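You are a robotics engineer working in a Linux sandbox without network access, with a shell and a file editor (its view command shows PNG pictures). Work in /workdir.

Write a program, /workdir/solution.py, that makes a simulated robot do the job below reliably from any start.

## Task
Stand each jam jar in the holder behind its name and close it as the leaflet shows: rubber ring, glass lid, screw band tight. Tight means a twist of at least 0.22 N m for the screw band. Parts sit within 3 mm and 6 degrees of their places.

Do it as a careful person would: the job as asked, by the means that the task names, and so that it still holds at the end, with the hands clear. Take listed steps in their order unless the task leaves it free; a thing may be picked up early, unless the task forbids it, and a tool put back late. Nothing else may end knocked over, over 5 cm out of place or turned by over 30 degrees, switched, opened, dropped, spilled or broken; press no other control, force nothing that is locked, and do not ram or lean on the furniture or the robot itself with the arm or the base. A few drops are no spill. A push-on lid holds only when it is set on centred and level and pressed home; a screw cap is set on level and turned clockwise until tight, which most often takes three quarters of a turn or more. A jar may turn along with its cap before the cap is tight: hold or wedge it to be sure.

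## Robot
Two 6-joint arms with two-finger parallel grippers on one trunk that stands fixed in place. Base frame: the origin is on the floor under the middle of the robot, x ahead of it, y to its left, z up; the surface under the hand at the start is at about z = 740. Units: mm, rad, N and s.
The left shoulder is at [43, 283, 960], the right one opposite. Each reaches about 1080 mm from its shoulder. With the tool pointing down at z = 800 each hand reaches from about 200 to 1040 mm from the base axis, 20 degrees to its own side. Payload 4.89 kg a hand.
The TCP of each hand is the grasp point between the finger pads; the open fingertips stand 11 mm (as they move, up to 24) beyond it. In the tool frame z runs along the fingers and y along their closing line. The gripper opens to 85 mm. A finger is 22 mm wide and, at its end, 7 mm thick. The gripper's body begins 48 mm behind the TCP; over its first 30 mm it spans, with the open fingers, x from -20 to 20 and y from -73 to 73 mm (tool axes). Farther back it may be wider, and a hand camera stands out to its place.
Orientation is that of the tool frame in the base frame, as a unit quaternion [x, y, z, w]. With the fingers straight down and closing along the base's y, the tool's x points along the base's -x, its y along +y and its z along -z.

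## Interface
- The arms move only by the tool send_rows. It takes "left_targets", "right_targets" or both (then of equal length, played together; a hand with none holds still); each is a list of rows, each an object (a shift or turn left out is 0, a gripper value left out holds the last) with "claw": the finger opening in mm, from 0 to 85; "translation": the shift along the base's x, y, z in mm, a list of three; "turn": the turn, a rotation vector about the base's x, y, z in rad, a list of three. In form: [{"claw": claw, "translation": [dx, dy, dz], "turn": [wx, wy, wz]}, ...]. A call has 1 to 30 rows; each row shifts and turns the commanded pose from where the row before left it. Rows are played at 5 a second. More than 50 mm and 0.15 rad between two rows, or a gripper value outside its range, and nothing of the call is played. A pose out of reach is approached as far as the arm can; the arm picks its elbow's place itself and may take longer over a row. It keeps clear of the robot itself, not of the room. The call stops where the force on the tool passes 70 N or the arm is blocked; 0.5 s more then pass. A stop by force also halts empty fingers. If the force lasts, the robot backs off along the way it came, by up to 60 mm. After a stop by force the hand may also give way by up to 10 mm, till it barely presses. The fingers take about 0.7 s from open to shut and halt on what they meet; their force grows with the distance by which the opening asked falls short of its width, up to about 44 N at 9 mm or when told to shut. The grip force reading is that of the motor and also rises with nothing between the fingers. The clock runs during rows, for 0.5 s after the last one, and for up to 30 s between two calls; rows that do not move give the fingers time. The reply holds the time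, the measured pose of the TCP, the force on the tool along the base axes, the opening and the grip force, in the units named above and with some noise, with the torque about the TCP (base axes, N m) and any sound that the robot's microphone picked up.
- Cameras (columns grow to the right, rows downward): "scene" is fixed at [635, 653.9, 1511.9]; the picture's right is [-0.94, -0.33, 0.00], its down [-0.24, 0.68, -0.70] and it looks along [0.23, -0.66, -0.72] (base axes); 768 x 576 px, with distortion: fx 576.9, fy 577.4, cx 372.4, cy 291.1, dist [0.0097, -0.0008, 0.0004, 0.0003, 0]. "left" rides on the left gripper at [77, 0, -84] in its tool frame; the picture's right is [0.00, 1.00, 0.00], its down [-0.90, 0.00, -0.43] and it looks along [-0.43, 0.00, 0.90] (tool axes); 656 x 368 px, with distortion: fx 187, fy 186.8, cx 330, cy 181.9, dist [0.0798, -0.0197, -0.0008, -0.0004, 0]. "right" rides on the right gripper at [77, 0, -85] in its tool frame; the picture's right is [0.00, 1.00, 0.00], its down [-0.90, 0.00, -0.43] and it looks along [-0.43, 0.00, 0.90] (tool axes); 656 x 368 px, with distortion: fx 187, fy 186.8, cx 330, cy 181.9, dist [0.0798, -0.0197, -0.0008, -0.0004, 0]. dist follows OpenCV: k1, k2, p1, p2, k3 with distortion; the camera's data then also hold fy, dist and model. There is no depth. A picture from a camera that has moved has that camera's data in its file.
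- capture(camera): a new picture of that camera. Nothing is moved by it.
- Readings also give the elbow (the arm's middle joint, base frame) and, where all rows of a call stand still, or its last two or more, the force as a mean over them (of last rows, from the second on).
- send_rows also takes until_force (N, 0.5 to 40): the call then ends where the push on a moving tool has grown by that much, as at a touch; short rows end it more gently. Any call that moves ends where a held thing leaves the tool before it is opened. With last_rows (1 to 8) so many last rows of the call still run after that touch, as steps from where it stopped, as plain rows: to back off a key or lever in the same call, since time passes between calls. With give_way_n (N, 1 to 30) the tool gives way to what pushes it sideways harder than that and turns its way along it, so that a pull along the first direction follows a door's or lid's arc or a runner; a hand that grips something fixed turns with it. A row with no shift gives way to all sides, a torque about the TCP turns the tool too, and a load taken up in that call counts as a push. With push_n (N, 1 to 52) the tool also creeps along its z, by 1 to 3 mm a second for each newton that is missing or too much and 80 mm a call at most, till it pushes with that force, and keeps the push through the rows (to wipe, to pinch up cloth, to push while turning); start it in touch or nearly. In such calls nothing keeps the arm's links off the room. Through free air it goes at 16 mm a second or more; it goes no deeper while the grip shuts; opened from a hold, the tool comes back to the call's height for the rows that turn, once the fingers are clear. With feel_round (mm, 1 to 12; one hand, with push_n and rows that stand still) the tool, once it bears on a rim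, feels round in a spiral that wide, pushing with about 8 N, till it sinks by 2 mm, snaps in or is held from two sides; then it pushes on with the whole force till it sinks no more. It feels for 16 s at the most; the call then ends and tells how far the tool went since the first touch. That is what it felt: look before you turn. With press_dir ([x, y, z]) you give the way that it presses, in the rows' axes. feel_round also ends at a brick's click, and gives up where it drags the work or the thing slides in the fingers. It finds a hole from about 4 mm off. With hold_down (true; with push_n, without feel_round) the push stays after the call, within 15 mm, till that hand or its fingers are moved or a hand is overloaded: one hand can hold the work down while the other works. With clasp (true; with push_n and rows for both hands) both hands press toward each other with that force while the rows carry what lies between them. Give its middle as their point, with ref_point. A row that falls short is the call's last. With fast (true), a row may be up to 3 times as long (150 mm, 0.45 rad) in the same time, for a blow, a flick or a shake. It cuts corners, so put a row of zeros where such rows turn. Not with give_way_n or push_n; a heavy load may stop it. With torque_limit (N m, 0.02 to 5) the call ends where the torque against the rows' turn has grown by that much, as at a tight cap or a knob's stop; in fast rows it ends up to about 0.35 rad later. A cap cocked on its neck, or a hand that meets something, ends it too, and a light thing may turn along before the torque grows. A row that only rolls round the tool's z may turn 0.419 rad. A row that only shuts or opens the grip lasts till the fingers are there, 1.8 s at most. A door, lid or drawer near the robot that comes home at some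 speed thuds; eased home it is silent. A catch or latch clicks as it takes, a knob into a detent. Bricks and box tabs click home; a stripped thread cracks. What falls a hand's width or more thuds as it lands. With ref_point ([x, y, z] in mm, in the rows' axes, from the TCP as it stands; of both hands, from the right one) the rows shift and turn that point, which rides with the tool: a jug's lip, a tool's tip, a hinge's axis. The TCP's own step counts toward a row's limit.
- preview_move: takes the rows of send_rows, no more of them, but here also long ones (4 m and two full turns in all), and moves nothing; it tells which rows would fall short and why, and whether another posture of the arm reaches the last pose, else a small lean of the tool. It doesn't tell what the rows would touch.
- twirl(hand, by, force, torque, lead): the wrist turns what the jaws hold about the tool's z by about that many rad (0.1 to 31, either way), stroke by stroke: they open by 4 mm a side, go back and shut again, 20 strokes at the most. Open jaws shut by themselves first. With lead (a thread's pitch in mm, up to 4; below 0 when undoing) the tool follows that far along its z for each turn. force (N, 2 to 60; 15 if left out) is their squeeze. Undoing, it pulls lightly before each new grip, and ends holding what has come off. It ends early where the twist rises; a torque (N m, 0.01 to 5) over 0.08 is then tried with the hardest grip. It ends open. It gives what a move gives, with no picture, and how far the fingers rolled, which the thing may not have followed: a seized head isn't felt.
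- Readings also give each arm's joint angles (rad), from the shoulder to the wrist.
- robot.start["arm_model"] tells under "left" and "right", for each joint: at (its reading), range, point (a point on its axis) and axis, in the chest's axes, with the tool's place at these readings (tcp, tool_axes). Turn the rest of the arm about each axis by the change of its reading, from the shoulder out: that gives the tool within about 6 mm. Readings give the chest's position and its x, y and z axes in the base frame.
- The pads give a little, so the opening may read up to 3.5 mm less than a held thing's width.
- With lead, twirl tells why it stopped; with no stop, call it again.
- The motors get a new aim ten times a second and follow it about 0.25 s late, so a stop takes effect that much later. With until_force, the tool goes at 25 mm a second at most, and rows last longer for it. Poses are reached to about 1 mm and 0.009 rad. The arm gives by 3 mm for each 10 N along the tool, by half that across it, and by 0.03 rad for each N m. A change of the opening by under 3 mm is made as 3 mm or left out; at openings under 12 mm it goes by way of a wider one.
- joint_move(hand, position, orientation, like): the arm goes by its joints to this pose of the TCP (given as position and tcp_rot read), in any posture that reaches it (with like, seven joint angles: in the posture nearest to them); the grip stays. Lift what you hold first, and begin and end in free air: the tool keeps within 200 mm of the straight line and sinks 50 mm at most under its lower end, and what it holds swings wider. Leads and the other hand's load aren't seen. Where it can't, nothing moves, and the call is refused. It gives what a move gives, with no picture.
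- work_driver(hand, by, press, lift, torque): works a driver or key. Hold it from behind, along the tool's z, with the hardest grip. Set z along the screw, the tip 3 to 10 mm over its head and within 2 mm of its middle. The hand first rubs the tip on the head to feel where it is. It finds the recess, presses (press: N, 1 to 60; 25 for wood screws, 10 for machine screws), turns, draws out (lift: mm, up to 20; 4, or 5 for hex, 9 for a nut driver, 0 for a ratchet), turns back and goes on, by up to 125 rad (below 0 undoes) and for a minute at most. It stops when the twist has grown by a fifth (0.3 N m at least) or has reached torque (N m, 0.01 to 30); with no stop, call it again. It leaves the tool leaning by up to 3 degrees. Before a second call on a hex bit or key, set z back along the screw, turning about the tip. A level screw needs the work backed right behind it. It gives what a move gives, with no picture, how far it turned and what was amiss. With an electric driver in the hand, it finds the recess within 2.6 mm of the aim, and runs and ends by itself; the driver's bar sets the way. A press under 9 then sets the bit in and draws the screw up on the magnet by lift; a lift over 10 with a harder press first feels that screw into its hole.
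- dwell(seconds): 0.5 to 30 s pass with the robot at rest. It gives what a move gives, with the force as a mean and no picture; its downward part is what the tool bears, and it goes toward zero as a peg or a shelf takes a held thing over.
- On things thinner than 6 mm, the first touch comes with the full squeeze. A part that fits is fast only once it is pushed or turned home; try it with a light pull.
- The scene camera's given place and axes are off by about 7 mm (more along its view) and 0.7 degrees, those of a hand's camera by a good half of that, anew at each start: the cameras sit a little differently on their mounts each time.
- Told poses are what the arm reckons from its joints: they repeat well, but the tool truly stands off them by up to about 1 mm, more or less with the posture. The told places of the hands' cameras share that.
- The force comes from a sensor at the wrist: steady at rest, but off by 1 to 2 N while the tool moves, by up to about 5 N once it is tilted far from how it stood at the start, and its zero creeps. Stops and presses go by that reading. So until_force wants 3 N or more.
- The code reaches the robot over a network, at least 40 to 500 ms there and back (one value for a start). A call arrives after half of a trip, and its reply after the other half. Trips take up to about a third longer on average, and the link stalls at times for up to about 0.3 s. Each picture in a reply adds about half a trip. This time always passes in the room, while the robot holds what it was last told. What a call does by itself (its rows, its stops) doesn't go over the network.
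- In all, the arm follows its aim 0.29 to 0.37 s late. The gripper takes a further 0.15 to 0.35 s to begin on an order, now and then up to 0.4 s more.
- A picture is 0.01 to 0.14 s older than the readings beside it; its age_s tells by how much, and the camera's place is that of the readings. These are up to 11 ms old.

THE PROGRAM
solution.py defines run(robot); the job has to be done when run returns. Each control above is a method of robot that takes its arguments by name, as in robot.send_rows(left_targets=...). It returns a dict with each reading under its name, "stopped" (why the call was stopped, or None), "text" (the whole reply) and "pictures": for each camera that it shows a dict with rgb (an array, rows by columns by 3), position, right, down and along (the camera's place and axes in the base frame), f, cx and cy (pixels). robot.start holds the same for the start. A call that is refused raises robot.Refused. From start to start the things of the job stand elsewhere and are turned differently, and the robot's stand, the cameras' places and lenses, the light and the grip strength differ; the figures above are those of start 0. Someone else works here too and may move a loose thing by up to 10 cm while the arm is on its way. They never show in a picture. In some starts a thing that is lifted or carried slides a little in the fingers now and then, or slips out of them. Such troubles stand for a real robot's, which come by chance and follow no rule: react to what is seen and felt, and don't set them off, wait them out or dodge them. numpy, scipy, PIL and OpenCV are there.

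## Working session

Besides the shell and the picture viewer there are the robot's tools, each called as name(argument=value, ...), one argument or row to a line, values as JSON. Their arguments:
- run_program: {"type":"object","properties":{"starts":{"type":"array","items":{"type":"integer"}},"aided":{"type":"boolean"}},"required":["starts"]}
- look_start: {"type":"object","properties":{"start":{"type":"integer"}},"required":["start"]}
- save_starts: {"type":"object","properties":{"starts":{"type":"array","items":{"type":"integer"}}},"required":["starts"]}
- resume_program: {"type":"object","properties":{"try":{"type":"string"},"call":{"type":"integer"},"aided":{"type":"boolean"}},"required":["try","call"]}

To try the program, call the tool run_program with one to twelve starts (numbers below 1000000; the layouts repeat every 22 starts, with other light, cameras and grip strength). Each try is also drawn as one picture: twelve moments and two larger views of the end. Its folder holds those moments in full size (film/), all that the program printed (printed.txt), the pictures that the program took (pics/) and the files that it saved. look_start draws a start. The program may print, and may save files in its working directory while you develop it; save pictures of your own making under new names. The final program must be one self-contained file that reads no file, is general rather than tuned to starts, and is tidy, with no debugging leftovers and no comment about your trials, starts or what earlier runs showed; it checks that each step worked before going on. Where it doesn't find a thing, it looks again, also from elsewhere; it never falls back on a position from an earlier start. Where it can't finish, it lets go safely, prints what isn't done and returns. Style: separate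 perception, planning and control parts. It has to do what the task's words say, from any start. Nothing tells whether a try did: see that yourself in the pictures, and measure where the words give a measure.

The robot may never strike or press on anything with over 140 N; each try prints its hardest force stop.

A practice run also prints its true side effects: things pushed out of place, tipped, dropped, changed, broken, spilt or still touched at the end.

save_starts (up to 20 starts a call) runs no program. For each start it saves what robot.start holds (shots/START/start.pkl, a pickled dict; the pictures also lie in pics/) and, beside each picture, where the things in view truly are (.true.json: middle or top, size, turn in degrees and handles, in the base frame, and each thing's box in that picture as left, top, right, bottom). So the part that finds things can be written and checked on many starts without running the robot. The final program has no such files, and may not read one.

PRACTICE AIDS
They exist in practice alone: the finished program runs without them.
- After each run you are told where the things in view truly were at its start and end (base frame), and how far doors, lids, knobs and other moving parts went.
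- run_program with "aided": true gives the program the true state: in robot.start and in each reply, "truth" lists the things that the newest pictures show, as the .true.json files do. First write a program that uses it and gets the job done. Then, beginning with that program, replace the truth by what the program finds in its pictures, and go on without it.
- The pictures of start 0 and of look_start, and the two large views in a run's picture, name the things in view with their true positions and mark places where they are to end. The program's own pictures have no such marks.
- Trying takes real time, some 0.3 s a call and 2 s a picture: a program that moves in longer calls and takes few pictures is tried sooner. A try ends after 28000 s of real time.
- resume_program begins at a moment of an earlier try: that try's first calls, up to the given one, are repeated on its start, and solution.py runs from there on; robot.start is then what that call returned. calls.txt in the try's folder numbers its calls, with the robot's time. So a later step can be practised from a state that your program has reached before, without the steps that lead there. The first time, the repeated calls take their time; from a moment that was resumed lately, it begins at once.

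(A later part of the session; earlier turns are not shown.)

```bash
cd /workdir; sed -n 330,540p src/70_job.py; sed -n 1,130p runs/038_start202/calls.txt | cut -c1-150
```

```text
                    bench.holder = holder
                    return view, holder.pocket(index)[:2]
            elif seen := read_pocket(view, middle, stack, bench.names[index]):
                bench.confirm(index, seen[0])
                return view, seen[1]
            elif pocket_is_empty(view, bench.holder, index):
                bench.confirm(index, [])
            bench.locate(arm)
        raise Setback("the place for a part was not seen")

    def lower(self, arm, force, slack, search):
        """Lower the held part to its seat, feeling round for the way in if it stops short."""
        kind = arm.hold.kind
        floor = kind.seat - arm.hold.offset[2] - 4
        arm.sink(force, floor)
        if arm.underside[2] > kind.seat + slack:
            arm.press(force + 4, 2, feel_round=search)
            arm.sink(force, floor)
        if not arm.rests_between(kind.seat - 2.4, kind.seat + 2.4):
            raise Setback(f"a {kind.name} did not go down to its seat")

    def leave(self, arm, index):
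        """Let go of the held part, which now belongs to this pocket."""
        self.bench.stacks[index].append(arm.hold.kind)
        arm.release()

    def stand_jar(self, arm, _):
        """Stand the held jar behind its name, its label to the front."""
        arm.rise()
        view = arm.look()
        arm.check_hold(view)
        flavour, label_ahead = read_jar(view, arm.hold, arm.taken[JAR].jam)
        index, turn = self.bench.names.index(flavour), 0 if label_ahead else arm.sign * math.pi / 2
        if self.bench.stacks[index]:
            raise Setback(f"a second jar looks like {flavour}")
        _, middle = self.look_into(arm, index, turn)
        arm.hover(np.r_[middle, HOLDER_TOP + 3], self.bench.holder.yaw + turn)
        self.lower(arm, 5, 2.4, 3)
        self.leave(arm, index)
        self.look_into(arm, index)

    def lay_ring(self, arm, index):
        """Lay the held ring round the jar's mouth."""
        _, middle = self.look_into(arm, index)
        tips = -fingertip(arm.opening) - arm.hold.offset[2]
        arm.hover(np.r_[middle, RING.seat + max(5, 3 - tips)], arm.yaw)
        arm.sink(4, RING.seat - 2 + fingertip(arm.opening))
        if arm.position[2] - fingertip(arm.opening) > RING.seat + 4.5:
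            raise Setback("the fingers did not get down to the jar's rim")
        self.leave(arm, index)
        self.centre_ring(arm, index)

    def centre_ring(self, arm, index):
        """Shut the fingers on the jar's neck, which lines up a ring that sticks out, until it is centred."""
        for _ in range(3):
            view, middle = self.look_into(arm, index)
            off = ring_offset(view, middle)
            if np.linalg.norm(off) < 0.7:
                return
            rotation = hand_rotation(wrap(math.atan2(off[1], off[0]) + math.pi / 2, math.pi))
            position = np.r_[middle, RING.seat - 4 + fingertip(RING.width)]
            arm.move(np.r_[middle, arm.aim[2]], rotation, min(RING.width + 12 + 2 * np.linalg.norm(off), 78))
            arm.settle(position + up(14), rotation, 0.6)
            if not arm.feel(position):
                arm.grip(RING.width - 3)
                arm.release()

    def lay_lid(self, arm, index):
        """Set the held lid with its plug into the jar's mouth."""
        view, middle = self.look_into(arm, index)
        if np.linalg.norm(ring_offset(view, middle)) > 2:
            arm.put_down()
            self.centre_ring(arm, index)
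            raise Setback("a ring had shifted on its jar")
        arm.hover(np.r_[middle, LID.seat + 8], arm.yaw)
        self.lower(arm, 4, 1.0, 2.5)
        self.leave(arm, index)
        self.look_into(arm, index)

    def start_band(self, arm, index):
        """Set the held band over the lid and turn it onto its thread."""
        _, middle = self.look_into(arm, index)
        arm.hover(np.r_[middle, LID.seat + LID.height + 3], STROKE)
        floor = BAND.seat - arm.hold.offset[2]
        arm.sink(4, floor)
        if arm.underside[2] > BAND.seat + 7:
            arm.press(8, 2, feel_round=2)
            arm.sink(4, floor)
        if not arm.rests_between(BAND.seat + 1, BAND.seat + 13):
            raise Setback("a band did not go over its lid")
        if arm.screw(-2 * STROKE, 4, TWIST) or not arm.rests_between(BAND.seat - 2, BAND.seat + 6.5):
            arm.screw(STROKE + 0.3 - arm.yaw, 1, 2 * TWIST)
            raise Setback("a band did not take its thread")
        self.leave(arm, index)

    def reach_round(self, index, yaw):
        """Bring the open fingers down round the lid or band on a jar; returns the arm that is there."""
        kind = self.bench.stacks[index][-1]
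        arm = self.bench.use(kind.side)
        _, middle = self.look_into(arm, index)
        arm.move(np.r_[middle, arm.aim[2]], hand_rotation(yaw), kind.width + 11)
        arm.settle(np.r_[middle, CLEAR + fingertip(arm.opening) - 2], hand_rotation(yaw), 0.6)
        if arm.feel(np.r_[middle, kind.seat + kind.pinch + 2 * (kind is BAND) + fingertip(kind.width)]):
            raise Setback(f"the fingers met something beside a {kind.name}")
        return arm

    def take_off(self, index):
        """Take the lid or band off a jar on which a part is missing below it."""
        kind = self.bench.stacks[index][-1]
        arm = self.reach_round(index, -STROKE if kind is BAND else 0.0)
        arm.grip(kind.width - 8)
        if kind is BAND:
            arm.screw(2 * STROKE + 0.3, 1, 2 * TWIST)
        self.bench.stacks[index].pop()
        arm.hold = Hold(kind, up(-kind.pinch - fingertip(kind.width)), 0.0, kind.width)
        arm.rise()
        arm.put_down()

    def tighten(self, index):
        """Turn a band stroke by stroke until it resists a fresh stroke at once with the full twist."""
        arm = self.reach_round(index, STROKE)
        position, rotation = arm.aim, arm.aim_rotation
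        for _ in range(6):
            arm.grip(BAND.width - 9)
            tight = arm.screw(-2 * STROKE, 4, TWIST) and arm.yaw > STROKE - 0.6
            arm.release()
            if tight:
                self.bench.tight.add(index)
                return
            arm.settle(position, rotation, 0.6)
        raise Setback("a band did not get tight")

    # ---- the order of work

    def attempt(self, step, *arguments, tries=TRIES):
        """Do a step, trying again after a setback; tells whether it is done."""
        for _ in range(tries):
            try:
                step(*arguments)
                return True
            except Setback as setback:
                print(f"Setback: {setback}.")
                self.free_hands()
        return False

    def free_hands(self):
        """Set down what is held and draw back."""
        for arm in self.arms.values():
            try:
                if arm.hold:
                    arm.put_down()
                elif arm.position[2] < CLEAR:
                    arm.grip(arm.opening + 11 if arm.squeeze > 2 else arm.opening)
                arm.rise()
            except Setback as setback:
                print(f"Setback: {setback}.")

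    def add(self, kind, index):
        if any(arm.hold for arm in self.arms.values()):
            raise Setback("a hand is not free")
        arm = self.fetch(kind)
        {JAR: self.stand_jar, RING: self.lay_ring, LID: self.lay_lid, BAND: self.start_band}[kind](arm, index)

    def next_step(self, index):
        bench, stack = self.bench, self.bench.stacks[index]
        if not bench.at_work_place and min(bench.filled, default=2) >= 2:
            return (bench.draw,)
        if stack != list(KINDS[:len(stack)]):
            return self.take_off, index
        return (self.tighten, index) if BAND in stack else (self.add, KINDS[len(stack)], index)

    def inspect(self, side):
        """Look whether all parts are still in their pockets; returns the pictures."""
        return [self.look_into(self.bench.use(side), index)[0] for index in self.bench.filled]

    def fill(self):
        """Add the parts in the leaflet's order: first all jars, then all rings, lids and bands."""
        setbacks, inspected = Counter(), set()
        while due := [(len(stack), index) for index, stack in enumerate(self.bench.stacks)
                      if index not in self.bench.tight and setbacks[len(stack), index] < TRIES]:
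            level, index = max(due) if max(due)[0] == len(KINDS) else min(due)
            if level < len(KINDS) and level not in inspected:
                inspected.add(level)
                self.attempt(self.inspect, KINDS[level].side, tries=2)
            else:
                setbacks[level, index] += not self.attempt(*self.next_step(index), tries=1)

    def run(self):
        bench = self.bench
        if self.attempt(bench.draw) and all(self.attempt(bench.calibrate, side) for side in reversed(SIDES)):
            self.fill()
            if not self.attempt(self.inspect, BAND.side, tries=1):
                self.fill()
        returned = bench.home is None or self.attempt(bench.give_back)
        for arm in self.arms.values():
            self.attempt(arm.park)
        undone = [f"{name}: no {kind.name}" for name, stack in zip(bench.names or FLAVOURS, bench.stacks)
                  for kind in KINDS if kind not in stack]
        undone += [f"{bench.names[index]}: band not tight" for index, stack in enumerate(bench.stacks)
                   if BAND in stack and index not in bench.tight]
        undone += [] if returned else ["the holder is not back in its place"]
        print("Not done: " + "; ".join(undone) if undone else "All four jars stand closed in their pockets.")


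def run(robot):
    Job(robot).run()
1 2.2 s send_rows
2 5.2 s send_rows
3 5.3 s capture
4 8.3 s send_rows
5 8.4 s capture
6 11.7 s send_rows
7 14.7 s send_rows
8 14.9 s capture
9 17.0 s send_rows
10 17.2 s capture
11 19.7 s send_rows
12 21.4 s send_rows
13 24.0 s send_rows
14 25.9 s send_rows
15 27.2 s send_rows
16 34.1 s send_rows
17 40.9 s send_rows
18 45.9 s send_rows
19 48.6 s send_rows
20 50.6 s send_rows
21 51.8 s send_rows
22 53.6 s send_rows
23 53.8 s capture
24 56.0 s send_rows
25 56.1 s capture
26 58.9 s send_rows
27 59.1 s capture
28 61.0 s send_rows
29 61.1 s capture
30 62.8 s send_rows
31 62.9 s capture
32 66.2 s send_rows
33 66.3 s capture
34 69.0 s send_rows
35 69.2 s capture
36 75.9 s send_rows
37 76.0 s capture
38 81.5 s send_rows
39 84.8 s send_rows
40 84.9 s capture
41 87.7 s send_rows
42 87.9 s capture
43 89.8 s send_rows
44 89.9 s capture
45 91.6 s send_rows
46 91.8 s capture
47 95.0 s send_rows
48 95.2 s capture
49 97.9 s send_rows
50 98.0 s capture
51 104.8 s send_rows
52 104.9 s capture
53 109.8 s send_rows
54 110.0 s capture
55 112.4 s send_rows
56 112.5 s capture
57 114.9 s send_rows
58 115.1 s capture
59 118.1 s send_rows
60 118.3 s capture
61 120.7 s send_rows
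62 121.9 s send_rows
63 124.9 s send_rows
64 127.2 s send_rows
65 128.9 s send_rows
66 129.0 s capture
67 131.0 s send_rows
68 131.2 s capture
69 135.4 s send_rows
70 135.5 s capture
71 137.5 s send_rows
72 139.9 s send_rows
73 141.2 s send_rows
74 142.4 s send_rows
75 143.6 s send_rows
76 144.8 s send_rows
77 146.2 s send_rows
78 147.4 s send_rows
79 149.5 s send_rows
80 151.5 s send_rows
81 153.5 s send_rows
82 155.6 s send_rows
83 157.2 s send_rows
84 159.0 s send_rows
85 162.6 s send_rows
86 162.8 s capture
87 165.7 s send_rows
88 165.8 s capture
89 168.2 s send_rows
90 168.4 s capture
91 170.8 s send_rows
92 171.0 s capture
93 173.4 s send_rows
94 173.5 s capture
95 176.4 s send_rows
96 176.5 s capture
97 180.2 s send_rows
98 180.3 s capture
99 183.7 s send_rows
100 183.8 s capture
101 186.5 s send_rows
102 186.6 s capture
103 189.0 s send_rows
104 189.2 s capture
105 191.5 s send_rows
106 191.6 s capture
107 193.9 s send_rows
108 194.1 s capture
109 196.6 s send_rows
110 196.7 s capture
111 199.2 s send_rows
112 199.3 s capture
113 201.4 s send_rows
114 204.0 s send_rows
115 204.2 s capture
116 206.5 s send_rows
117 206.6 s capture
118 209.5 s send_rows
119 209.6 s capture
120 212.1 s send_rows
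121 212.2 s capture
122 219.4 s send_rows
123 222.6 s send_rows
124 222.8 s capture
125 225.0 s send_rows
126 227.0 s send_rows
127 228.2 s send_rows
128 229.6 s send_rows
129 231.4 s send_rows
130 233.1 s send_rows
```

```bash
cd /workdir; cat sh.sh; cat dv.py; cat devhook.py; ls runs/038_start202/pics | grep png | sort -n | sed -n 20,70p | tr '\n' ' '; cat src/40_held.py; cat src/10_camera.py | sed -n 1,261p
```

```text
#!/bin/bash
# sh.sh dir from to
sed -n "$2,$3p" runs/$1/log.txt | grep -v "${4:-NOTHING}" | sed "s/np.float64//g; s/\(\.[0-9][0-9]\)[0-9]*/\1/g; s/  */ /g; s/; the commanded pose.*//" | cut -c1-${W:-210}
import pickle,glob,sys,time
for f in sorted(glob.glob('/workdir/src/*.py')): exec(compile(open(f).read(),f,'exec'))
np.set_printoptions(precision=2,suppress=True,linewidth=200)
SETS=('006_start13','007_start2','007_start5','007_start8','007_start17')
def load(d,n,mount=None):
    r=pickle.load(open(f'/workdir/runs/{d}/{n}.pkl','rb'));h=list(r['pictures'])[0];s=r['state']
    v=View(r['pictures'][h],Tool(s[h+'_position'],Rotation.from_quat(s[h+'_tcp_rot']),s[h+'_grip_width']) if h!='scene' else None,mount);v.truth=r.get('truth');v.r=r;v.h=h
    return v
def tr(v,n): return [t for t in v.truth if n in t['name']]
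def draw(v,outl,k=3,box=None):
    im=cv2.resize(v.rgb.astype('u1'),None,fx=k,fy=k,interpolation=cv2.INTER_CUBIC)
    uv=(v.project(outl.points)+.5)*k-.5
    for p,s in zip(uv,v.sees(outl.points)): cv2.circle(im,(int(round(p[0])),int(round(p[1]))),1 if k>3 else 0,(0,0,255) if s else (255,0,255),-1)
    if box: c=np.clip(uv.mean(0).astype(int),box//2,np.array(im.shape[1::-1])-box//2);im=im[c[1]-box//2:c[1]+box//2,c[0]-box//2:c[0]+box//2]
    return im[::-1,::-1]
def sheet(ims,n,name='v/a.png'):
    ims=list(ims)
    while len(ims)%n: ims.append(0*ims[0])
    cv2.imwrite('/workdir/'+name,np.vstack([np.hstack(ims[i:i+n]) for i in range(0,len(ims),n)])[...,::-1].astype('u1'))
def P(d,n):
    r=pickle.load(open(f'/workdir/runs/{d}/p{n}.pkl','rb'));return load(d,f'p{n}',r['mount'])
def crop(v,p,half=45,size=380):
    u=np.clip(v.project(np.array(p,float)).astype(int),half,np.array(v.rgb.shape[1::-1])-half)
    return cv2.resize(v.rgb[u[1]-half:u[1]+half,u[0]-half:u[0]+half][::-1,::-1],(size,size),interpolation=cv2.INTER_CUBIC).clip(0,255)

# ---- development logging
import pickle as _pk, contextlib as _cl, traceback as _tb
np.set_printoptions(precision=2,suppress=True,linewidth=220)
_N=[0];_LOG=[None]
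def log(*a):
    if _LOG[0] is None: _LOG[0]=open('log.txt','w')
    print(*a,file=_LOG[0],flush=True)
class _Proxy:
    def __init__(s,r): s._r=r;s.start=r.start;s.Refused=r.Refused;s.state=r.start;s.truth=r.start.get('truth')
    def __getattr__(s,name):
        f=getattr(s._r,name)
        def call(**kw):
            import sys
            rep=f(**kw);_N[0]+=1
            if rep.get('truth'): s.truth=rep['truth']
            fr=sys._getframe(1);st=[]
            while fr and len(st)<5: st.append(fr.f_code.co_name);fr=fr.f_back
            st=[x for x in st if x not in('play','travel','<lambda>','_inner','attempt')][:3]
            if name=='capture':
                r=dict(rep);r['state']={k:v for k,v in s.state.items() if k not in('pictures','truth','text','arm_model')}
                me=sys._getframe(1).f_locals.get('self');r['mount']=getattr(me,'mount',None);r['by']=st
                _pk.dump(r,open(f'p{_N[0]}.pkl','wb'));log(f'#{_N[0]} pic',kw['camera'],'<'.join(st))
            elif 't' in rep:
                s.state=rep;h=kw.get('hand') or ('left' if 'left_targets' in kw else 'right' if 'right_targets' in kw else getattr(sys._getframe(1).f_locals.get('self'),'side','left'))
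                e=Rotation.from_quat(rep[h+'_tcp_rot'])*Rotation.from_quat([0,1,0,0]).inv()
                txt=' '.join(x for x in rep['text'].split('\n') if not x.startswith(('stops so far','left_','right_','chest','t:','left joints','right joints')))
                log(f'#{_N[0]} t{rep["t"]}',h[0],'<'.join(st),rep[h+'_position'],np.round(e.as_euler('ZYX',degrees=True),1).tolist(),'F',rep[h+'_wrist_force'],'Mz',rep[h+'_moment'][2],'w',rep[h+'_grip_width'],rep[h+'_finger_force'],txt.replace('the force on the tool changed by as much as was asked; the commanded pose now lies on the row\'s line, as far along as the tool got','TOUCH'))
            return rep
        return call
_inner=run
def run(robot):
    try: _inner(_Proxy(robot))
    except Exception:
        log(_tb.format_exc());raise
_ROB=[None]
_KEY={'jar':'jam jar','rubber ring':'ring','glass lid':'lid','screw band':'band'}
_MID={'jar':31,'rubber ring':2,'glass lid':1,'screw band':10}
def _true(kind,pos):
    T=[t for t in (_ROB[0].truth or []) if _KEY[kind.name] in t['name']]
    if not T: return ''
    t=min(T,key=lambda t:np.linalg.norm(np.array(t['centre'])-up(_MID[kind.name])-pos))
    return f"| true-est {np.array(t['centre'])-up(_MID[kind.name])-pos} tilt {t['tilt']} yaw {t['yaw']} {t['name'][:5]}"
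def _th(h):
    T=[t for t in (_ROB[0].truth or []) if 'holder' in t['name']]
    return f"H({h.x:.1f},{h.y:.1f},{math.degrees(h.yaw):.1f})"+(f" true {T[0]['centre'][:2]} {T[0]['yaw']+90}" if T else '') if h else 'None'
def _spy(name,fmt,callers=None):
    f=globals()[name]
    def g(*a,**k):
        import sys
        r=f(*a,**k)
        if callers is None or sys._getframe(1).f_code.co_name in callers: log('  =',name,fmt(r,*a))
        return r
    globals()[name]=g
_pf=lambda p,*a: f"{p.kind.name} {p.position} sh {p.share:.2f} yaw {math.degrees(p.yaw):.0f} slope {math.degrees(p.slope):.0f} {_true(p.kind,p.position)}" if p else 'None'
_spy('measure_closely',_pf);_spy('read_pocket',lambda r,v,m,st,f:f"{[k.name[-4:] for k in r[0]]} {r[1]} {_true(r[0][-1],np.r_[r[1],r[0][-1].seat])}" if r else 'None');_spy('ring_offset',lambda r,*a:str(r));_spy('pocket_is_empty',lambda r,*a:str(r))
_spy('measure_hold',lambda r,v,h:f"{h.kind.name} off {r.offset} d {r.offset-h.offset} lean {math.degrees(r.lean):.1f} dl {math.degrees(r.lean-h.lean):.1f} {_true(h.kind,v.tool.position+turned(r.offset,yaw_of(v.tool.rotation)))}" if r else 'None')
_spy('find_holder',lambda r,*a:_th(r));_spy('refine_holder',lambda r,*a:f"{_th(r[0])} sh {r[1]:.2f}",('look_into','locate'))
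_spy('calibrate',lambda r,*a:f"{np.degrees(r[0][:3])} {r[0][3:]} {_th(r[1])} sh {r[2]:.2f}")
_spy('find_parts',lambda r,v,k,*a:k.name+' '+' '.join(f"{p.position.round()}{p.share:.2f}" for p in r))
for _n in('read_jar','read_names','find_mat','plan_draw','plan_return'): _spy(_n,lambda r,*a:str(r))
_print=print
def print(*a,**k):
    if 'file' not in k: log('!!',*a)
    _print(*a,**k)
def run(robot):
    _ROB[0]=_Proxy(robot)
    try: _inner(_ROB[0])
    except Exception:
        log(_tb.format_exc());_print('CRASH',_tb.format_exc()[-200:])
def _tr(name): return [(t['centre'],t['tilt'],t['yaw']) for t in (_ROB[0].truth or []) if name in t['name'] and 'board' not in t['name'] and t['centre'][2]<810 and (name!='jam jar' or t['tilt']>3)]
_spy('find_stray_rings',lambda r,*a:' | '.join(f"{p.position+up(2)} {p.share:.2f} y{math.degrees(p.yaw):.0f} s{math.degrees(p.slope):.0f}" for p in r)+f" true {_tr('rubber')}")
_spy('find_fallen_jars',lambda r,*a:f"{r} true {_tr('jam jar')}")
_spy('measure_fallen',lambda p,*a:f"{p.position+up(24)} {p.share:.2f} y{math.degrees(p.yaw):.0f} true {_tr('jam jar')}")
062_left.png 064_left.png 067_left.png 069_left.png 072_left.png 074_left.png 076_left.png 084_left.png 086_left.png 089_left.png 108_left.png 110_left.png 112_left.png 114_left.png 117_left.png 119_left.png 121_left.png 124_left.png 126_left.png 128_left.png 130_left.png 133_left.png 135_left.png 137_left.png 140_right.png 143_right.png 145_right.png 147_right.png 151_left.png 160_left.png 162_left.png 164_left.png 167_left.png 169_left.png 171_left.png 173_left.png 175_left.png 178_left.png 180_left.png 182_left.png 185_right.png 187_right.png 190_right.png 192_right.png 195_left.png 203_left.png 205_left.png 207_left.png 210_left.png 212_left.png 214_left.png def measure_closely(view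, part):
    """A part's place and what it rests on, from a picture taken just above it; None if it has gone."""
    kind, options = part.kind, []
    for rest in (rest for rest in kind.rests if (rest >= HOLDER_TOP) == part.on_holder):
        sight = part.position + up(kind.height) - view.origin
        guess = part.position + sight * (rest - part.position[2]) / sight[2]
        options.append(measure(view, kind, guess, 6))
    best = max(options, key=lambda option: option.share)
    outline = part_outline(kind, view.origin - best.position)
    free, _ = fit(view, outline.at, best.position, (2, 1.5))
    part = min(options, key=lambda option: abs(option.position[2] - free[2])
               - 2 * (option.position[2] == kind.rests[0]))
    if part.share < 0.6 or not looks_like(view, kind, part.position):
        return None
    if kind is JAR:
        part.yaw, part.jam = jar_yaw(view, part.position), jam_in_mouth(view, part.position)
    return part


def measure_nearby(view, part):
    """The same for a part that lies some centimetres from where it was expected."""
    near = [other for other in find_parts(view, part.kind, part.kind.rests)
            if distance(other.position, part.position) < 35 and other.on_holder == part.on_holder]
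    return measure_closely(view, near[0]) if near else None


# ---- parts in the fingers and in the pockets

def measure_hold(view, hold):
    """How the part sits in the fingers now, or None if the picture does not show it there."""
    yaw, tcp = yaw_of(view.tool.rotation), view.tool.position
    outline = part_outline(hold.kind, turned(view.origin - tcp, -yaw) - hold.offset, True)

    def shape(pose):
        return outline.tilted(0, sum(pose[3:])).at(hold.offset + pose[:3]).at(tcp, yaw)

    shifts = grid(np.arange(-9.0, 9.1), (0,), np.arange(-10.0, 3.1))
    starts = []
    for pitch in (0, -6, 6, -12, 12, -20, 20):
        score = agreement(view, shape([0, 0, 0, pitch]), turned(shifts, yaw))
        starts.append((score.max(), [*shifts[score.argmax()], pitch]))
    pose, share = max((fit(view, shape, start, (3, 2, 1.5)) for start in (np.zeros(3), starts[0][1][:3])),
                      key=lambda item: item[1] - 0.01 * np.linalg.norm(item[0]))
    tilted, tilted_share = fit(view, shape, max(starts, key=lambda item: item[0])[1], (2, 1.5))
    if abs(tilted[3]) > 3 and tilted_share > share + 0.05:
        pose, share = tilted, tilted_share
    if share < 0.6:
        return None
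    pitch = math.radians(sum(pose[3:]))
    offset = Rotation.from_euler("y", -pitch).apply(hold.offset + pose[:3])
    return Hold(hold.kind, offset, hold.lean + pitch, hold.width)


def tint(colours):
    red, green, blue = np.median(np.reshape(colours, (-1, 3)), axis=0) + 4
    return np.log([red / green, blue / green])


def read_names(view, holder):
    """The flavour that each pocket's label stands for, by the labels' colours."""
    patch = grid((-7, -6, 6, 7), np.arange(-28.0, 29.0))
    tints = [tint(view.colours(turned(patch, holder.yaw) + holder.point(ahead - LABEL_OFFSET, left)))
             for ahead, left in POCKETS]
    cost = [[np.sum((seen - known) ** 2) for known in FLAVOURS.values()] for seen in tints]
    return [list(FLAVOURS)[index] for index in linear_sum_assignment(cost)[1]]


def jam_tint(view, colours, position):
    """The tint of jam against that of its jar's rim, which takes out the camera's colour cast."""
    return tint(colours) - tint(view.colours(Outline.circle(18.5, JAR.height).points + position))


def jam_in_mouth(view, position):
    """The tint of the jam in a standing jar, where it reflects least."""
    points = grid(np.arange(-11, 11.1), np.arange(-11, 11.1), (JAM_LEVEL,))
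    eye = view.origin - position
    through = points + (eye - points) * (JAR_LIP - JAM_LEVEL) / (eye[2] - JAM_LEVEL)
    inside, passing = np.hypot(*points.T[:2]) < 11, np.hypot(*through.T[:2])
    shown = inside & (passing < max(11.5, passing[inside].min() + 3))
    colours = view.colours(points[shown] + position)
    return jam_tint(view, colours[colours[:, 1] <= np.percentile(colours[:, 1], 25)], position)


def read_jar(view, hold, earlier):
    """The flavour of the jar in the fingers, and whether its label faces the camera.

    The jam's tint behind the glass is taken together with the one that was seen earlier in the mouth.
    """
    yaw = yaw_of(view.tool.rotation)
    position = view.tool.position + turned(hold.offset, yaw)
    patches = (grid((-JAR_WIDTH / 2,), np.arange(-13.0, 13.5), heights)
               for heights in (np.arange(42.0, 46.5), np.arange(23.0, 37.0)))
    jam, label = (view.colours(turned(patch, yaw) + position) for patch in patches)
    red, blue = (jam_tint(view, jam, position) + earlier) / 2 - REFLECTION
    flavour = min(JAM_HUES, key=lambda name: abs(wrap(math.atan2(blue, red) - JAM_HUES[name])))
    return flavour, bool(np.percentile(label[:, 2], 70) > 1.8 * np.median(jam[:, 2]) + 11)


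def find_mouth(view, middle, bare):
    """The open jar straight below the camera. The edge of its mouth is that of the lip or of the jam."""
    def shape(pose):
        outline = Outline.circle(JAR.hole, pose[2], -1)
        if bare:
            outline += Outline.circle(JAR.radius, JAR.height)
        return outline.at([middle[0] + pose[0], middle[1] + pose[1], JAR.seat])

    shifts, fits = grid(np.arange(-3, 3.1, 0.5), np.arange(-3, 3.1, 0.5)), []
    for height in (JAM_LEVEL, JAR_LIP):
        start = shifts[agreement(view, shape([0, 0, height]), shifts).argmax()] + up(height)
        fits.append(fit(view, shape, start, (2, 1.5)))
    pose, share = max(fits, key=lambda item: item[1])
    return Part(JAR, np.r_[middle + pose[:2], JAR.seat], share)


def measure_seated(view, kind, middle):
    """The lid or band on the jar straight below the camera; a band may not be screwed down yet."""
    rises = np.arange(-1.25, 5.5 if kind is BAND else 0.5, 1.25)
    return max((measure(view, kind, np.r_[middle, kind.seat + rise], 3) for rise in rises),
               key=lambda part: part.share)


def ring_offset(view, middle):
    """How far the ring on a jar lies from the jar's middle."""
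    rough = measure(view, RING, np.r_[middle, RING.seat], 12)
    return measure(view, RING, rough.position, 2).position[:2] - middle


def has_ring(view, middle, lidded, expected):
    """Whether rubber shows on a jar's rim; through a lid it shows darker and redder than the lip.

    A rim that is white with glare tells nothing against what is expected.
    """
    height = LID.seat + 6 if lidded else RING.seat + RING.height
    rim, lip = (view.colours(Outline.circle(radius, height).points + [*middle, 0]) + 4
                for radius in (19, 14.5))
    redness = rim[:, 0] / rim[:, 1]
    if lidded:
        shows = (np.median(rim[:, 1]) < 0.93 * np.median(lip[:, 1])
                 or np.median(redness) > 1.04 * np.median(lip[:, 0] / lip[:, 1]))
    else:
        shows = np.percentile(redness, 88 if expected else 50) > 1.3
    return bool(shows or (expected and np.median(rim.min(1)) > 220))


def read_pocket(view, middle, stack, flavour):
    """The parts in a pocket that should hold this stack, and the middle of the top one; None if unclear."""
    core = tint(view.colours(Outline.circle(6.0).points + [*middle, RING.seat]))
    lidded = bool(np.linalg.norm(core - GLASS) < np.linalg.norm(core - FLAVOURS[flavour]))
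    kinds = [LID] * lidded + [BAND] * (BAND in stack or (lidded and LID in stack))
    tops = [measure_seated(view, kind, middle) for kind in kinds]
    top = max(tops, key=lambda part: part.share, default=None)
    if top is None or (stack[-1] in (JAR, RING) and top.share < 0.7):
        lidded, top = False, find_mouth(view, middle, not has_ring(view, middle, False, RING in stack))
    if top.share < 0.55 or distance(top.position, middle) > 4:
        return None
    middle = top.position[:2]
    ringed = RING in stack if top.kind is BAND else has_ring(view, middle, lidded, RING in stack)
    return [JAR] + [RING] * ringed + [LID] * lidded + [BAND] * (top.kind is BAND), middle


def pocket_is_empty(view, holder, index):
    rim = Outline.rectangle((0, 0), (POCKET_WIDTH, POCKET_WIDTH), 2, -1).at(holder.pocket(index), holder.yaw)
    return fit(view, lambda shift: rim.at([*shift, 0]), (0, 0), (2, 1.5))[1] > 0.7


# ================================================================ perception

def fingertip(opening):
    """How far the fingertips stand beyond the TCP at this opening."""
    return math.sqrt(57.0 ** 2 - (opening / 2 - 5.5) ** 2) - 32.6


def resample(image, pixels):
    flat = np.asarray(pixels, np.float32).reshape(-1, pixels.shape[-2], 2)
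    out = cv2.remap(image, flat[..., 0], flat[..., 1], cv2.INTER_CUBIC, borderMode=cv2.BORDER_REPLICATE)
    return out.reshape(pixels.shape[:-1] + image.shape[2:])


class View:
    """A picture with its camera's pose. A hand camera is placed from the tool's pose and its mount."""

    def __init__(self, picture, tool=None, mount=None):
        self.tool = tool
        self.rgb = picture["rgb"].astype(np.float32)
        self.focal = np.array([picture["f"], picture.get("fy", picture["f"])])
        self.middle = np.array([picture["cx"], picture["cy"]])
        self.dist = picture.get("dist", np.zeros(5))
        self.told = np.array([picture[k] for k in ("right", "down", "along")], float).T
        self.axes, self.origin = self.told, np.array(picture["position"], float)
        if tool is not None:
            given = np.r_[np.zeros(3), (self.origin - tool.position) @ self.told]
            self.seat(given if mount is None else mount)

    def seat(self, mount):
        """Apply a mount: the camera's turn and its place from the TCP, both in its told axes."""
        self.mount = np.array(mount)
        self.axes = self.told @ Rotation.from_rotvec(mount[:3]).as_matrix()
        self.origin = self.tool.position + self.told @ mount[3:]

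    def project(self, points):
        q = (np.asarray(points, float) - self.origin) @ self.axes
        depth = np.maximum(q[..., 2], 1e-3)
        x, y = q[..., 0] / depth, q[..., 1] / depth
        r2 = np.minimum(x * x + y * y, 3.5)
        k1, k2, p1, p2, k3 = self.dist
        g = 1 + r2 * (k1 + r2 * (k2 + r2 * k3))
        lens = np.stack([x * g + 2 * p1 * x * y + p2 * (r2 + 2 * x * x),
                         y * g + p1 * (r2 + 2 * y * y) + 2 * p2 * x * y], -1)
        return np.clip(lens * self.focal + self.middle, -1e4, 1e4)

    def sample(self, pixels):
        return np.clip(resample(self.rgb, pixels), 0, 255)

    @cached_property
    def edges(self):
        return np.dstack(edge_field(self.rgb, 1.0, 0.4))

    def colours(self, points):
        return self.sample(self.project(points))

    def sees(self, points):
        """Which points lie inside the picture and are not behind the gripper."""
        uv = self.project(points)
        rows, cols = self.rgb.shape[:2]
        seen = (uv > 4).all(-1) & (uv[..., 0] < cols - 5) & (uv[..., 1] < rows - 5)
        if self.tool is None:
            return seen
        eye = self.tool.local(self.origin)
        ray = self.tool.local(points) - eye
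        half, tip = self.tool.opening / 2, fingertip(self.tool.opening)
        for plane in (12.0, 0.0, -12.0):
            along = (plane - eye[0]) / np.minimum(ray[..., 0], -1e-6)
            side, back = np.abs(eye[1] + along * ray[..., 1]), tip - eye[2] - along * ray[..., 2]
            inner = half - 2 - np.maximum(back - 36, 0) * max(half - 10, 0) / 34
            outer = np.where(back > 33, 85, half + 11 + 0.3 * back)
            seen &= ~((along < 1) & (((back > -2.5) & (side > inner) & (side < outer)) | (back > 68)))
        return seen

    def plan(self, low, high, height, step):
        """The level plane at this height as a map (rows along x), its points and its valid part."""
        x, y = np.meshgrid(np.arange(low[0], high[0], step), np.arange(low[1], high[1], step),
                           indexing="ij")
        points = np.stack([x, y, np.full(x.shape, float(height))], -1)
        return self.colours(points), points, self.sees(points)


class Tool:
    """Pose and opening of a gripper."""

    def __init__(self, position, rotation, opening):
        self.position, self.rotation, self.opening = np.array(position, float), rotation, opening

    def local(self, points):
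        return (np.asarray(points, float) - self.position) @ self.rotation.as_matrix()


def turned(points, yaw):
    """Points turned about the vertical."""
    c, s = math.cos(yaw), math.sin(yaw)
    return np.asarray(points, float) @ np.array([[c, s, 0], [-s, c, 0], [0, 0, 1]])


def up(height):
    return np.array([0.0, 0.0, height])


def distance(a, b):
    """Distance as seen from above."""
    return math.hypot(a[0] - b[0], a[1] - b[1])


def wrap(angle, period=2 * math.pi):
    return (angle + period / 2) % period - period / 2


def box_distance(points, size, corner=0.0):
    """Distance of points from a rounded rectangle about the origin, below 0 inside it."""
    beyond = np.abs(np.asarray(points)[..., :2]) - (np.array(size) / 2 - corner)
    return np.linalg.norm(np.maximum(beyond, 0), axis=-1) + np.minimum(beyond.max(-1), 0) - corner


class Outline:
    """Edges of a thing: points, tangents, and the side (1 left, -1 right, 0 either) that is bright."""

    def __init__(self, points, tangents, bright=0):
        self.points, self.tangents = np.asarray(points, float), np.asarray(tangents, float)
        self.bright = np.zeros(len(self.points)) + bright

    def __add__(self, other):
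        return Outline(np.vstack([self.points, other.points]),
                       np.vstack([self.tangents, other.tangents]), np.r_[self.bright, other.bright])

    def only(self, keep):
        return Outline(self.points[keep], self.tangents[keep], self.bright[keep])

    def at(self, position, yaw=0.0):
        return Outline(turned(self.points, yaw) + position, turned(self.tangents, yaw), self.bright)

    def tilted(self, about_x, about_y):
        turn = Rotation.from_rotvec(np.radians([about_x, about_y, 0]))
        return Outline(turn.apply(self.points), turn.apply(self.tangents), self.bright)

    @staticmethod
    def circle(radius, height=0.0, bright=0):
        a = np.linspace(0, 2 * math.pi, int(4 * radius), endpoint=False)
        return Outline(np.c_[radius * np.cos(a), radius * np.sin(a), 0 * a + height],
                       np.c_[-np.sin(a), np.cos(a), 0 * a], bright)

    @staticmethod
    def line(start, end):
        start, end = np.array(start, float), np.array(end, float)
        length = np.linalg.norm(end - start)
        points = np.linspace(start, end, int(length / 1.5) + 1)
        return Outline(points, np.tile((end - start) / length, (len(points), 1)))

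    @staticmethod
    def rectangle(middle, size, corner, bright=0, height=0.0):
        points, tangents = [], []
        for k in range(4):
            out, run = size[k % 2] / 2, size[1 - k % 2] / 2 - corner
            along = np.linspace(-run, run, int(run) + 1)
            side = np.c_[0 * along + out, along, 0 * along + height]
            points.append(turned(side, k * math.pi / 2) + [middle[0], middle[1], 0])
            tangents.append(turned(np.tile([0, 1, 0], (len(along), 1)), k * math.pi / 2))
        return Outline(np.vstack(points), np.vstack(tangents), bright)


def trace(view, outline, reach):
    """Look across each outline point, so many pixels either way, for the picture's edge.

    Returns the edge pixels, the unit normals in the picture, and weights (0 where none is found).
    """
    uv = view.project(outline.points)
    along = view.project(outline.points + 0.5 * outline.tangents) - uv
    along /= np.linalg.norm(along, axis=1, keepdims=True) + 1e-9
    normal = np.c_[along[:, 1], -along[:, 0]]
    steps = np.arange(-reach - 1, reach + 1.01, 0.25)
    line = uv[:, None] + steps[None, :, None] * normal[:, None]
    profile = sum(view.sample(line + k * along[:, None]) for k in (-1, 0, 1)) / 3
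    index, steps = np.arange(len(uv)), steps[4:-4]

    def crests(values):
        """The steepness along each profile where it peaks, and the exact place of the peak."""
        slope = values[:, 6:] - values[:, :-6]
        size = np.linalg.norm(slope, axis=2) * (slope.sum(2) * outline.bright[:, None] >= 0)
        before, top, after = size[:, :-2], size[:, 1:-1], size[:, 2:]
        place = steps + 0.125 * (before - after) / np.minimum(before - 2 * top + after, -1e-6)
        return top * ((top >= before) & (top > after)), place

    height, place = crests(profile)
    best = np.argmax(height * np.exp(-(steps / (1.2 * reach)) ** 2), axis=1)
    shift, contrast = place[index, best], height[index, best] / (profile.mean((1, 2)) + 30)
    height, place = crests(255 * (profile / 255) ** GAMMA)    # in linear light, blur does not shift an edge
    height *= np.abs(place - shift[:, None]) < 1
    shift = np.where(height.any(1), place[index, height.argmax(1)], shift)
    found = (contrast > 0.06) & view.sees(outline.points)
    weight = np.sqrt(np.minimum(contrast / 0.4, 1)) * found
    return uv + np.where(found, shift, 0)[:, None] * normal, normal, weight


def misfit(view, points, edges):
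    pixels, normal, weight = edges
    return ((view.project(points) - pixels) * normal).sum(1) * weight


def fit(view, shape, pose, reaches=(4, 2, 1.5)):
    """Refine pose so that the outline shape(pose) lies on the picture's edges.

    Returns the pose and the share of the outline's points that have an edge on them.
    """
    pose = np.array(pose, float)
    for reach in reaches:
        edges = trace(view, shape(pose), reach)
        if np.count_nonzero(edges[2]) < 12:
            return pose, 0.0
        step = least_squares(lambda d: np.r_[misfit(view, shape(pose + d).points, edges), 0.02 * d],
                             np.zeros(len(pose)), loss="cauchy", f_scale=reach / 4, max_nfev=15)
        pose = pose + step.x
    points = shape(pose).points
    close = (edges[2] > 0) & (np.abs(misfit(view, points, edges)) < 0.7 * edges[2])
    return pose, close.sum() / max(view.sees(points).sum(), 0.5 * len(points))


def edge_field(image, valid, blur=0.7):
    """Direction of the edges in a map, as a doubled angle, with a length of at most 1."""
    smooth = cv2.GaussianBlur(image, (0, 0), blur)
    gx, gy = np.gradient(smooth, axis=0), np.gradient(smooth, axis=1)
    floor = (0.05 * (smooth.mean(2) + 30)) ** 2
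    scale = valid / ((gx * gx + gy * gy).sum(2) + floor)
    return [cv2.GaussianBlur((part.sum(2) * scale).astype(np.float32), (0, 0), blur)
            for part in (gx * gx - gy * gy, 2 * gx * gy)]


def match(field, outline, step):
    """For each cell of a map, how well a level outline laid there agrees with the edges."""
    cells = np.round(outline.points[:, :2] / step).astype(int)
    half = np.abs(cells).max()
    tx, ty = outline.tangents[:, 0], outline.tangents[:, 1]
    score = 0
    for part, value in zip(field, (ty * ty - tx * tx, -2 * tx * ty)):
        kernel = np.zeros((2 * half + 1, 2 * half + 1), np.float32)
        np.add.at(kernel, tuple((cells + half).T), value / len(cells))
        score = score + cv2.filter2D(part, -1, kernel, borderType=cv2.BORDER_CONSTANT)
    return score


def agreement(view, outline, shifts=np.zeros((1, 3))):
    """For each of these small shifts, how well the outline agrees with the picture's edges."""
    outline = outline.only(view.sees(outline.points))
    if len(outline.points) < 12:
        return np.zeros(len(shifts))
    du, dv = (view.project(outline.points + 0.5 * outline.tangents) - view.project(outline.points)).T
    wanted = np.c_[du * du - dv * dv, -2 * du * dv] / (du * du + dv * dv + 1e-9)[:, None]
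    return (resample(view.edges, view.project(outline.points + shifts[:, None])) * wanted).sum(2).mean(1)


def grid(xs=(0,), ys=(0,), zs=(0,)):
    return np.stack(np.meshgrid(xs, ys, zs), -1).reshape(-1, 3).astype(float)


def peaks(score, points, least, apart):
    """The points at which a score map peaks, best first."""
    top = (score >= cv2.dilate(score, np.ones((apart, apart), np.uint8))) & (score > least)
    return points[top][np.argsort(-score[top])]
```

```bash
cd /workdir; python3 -c "
import cv2,numpy as np
ims=[cv2.imread(f'runs/038_start202/pics/{n}_left.png')[::-1,::-1].copy() for n in ('067','069','072','108','110','112','114','117')]
for i,n in zip(ims,('067','069','072','108','110','112','114','117')): cv2.putText(i,n,(5,20),0,0.7,(0,255,255),2)
cv2.imwrite('v/a.png',np.vstack([np.hstack(ims[i:i+2]) for i in range(0,8,2)]))"
```

```text
(no output)
```

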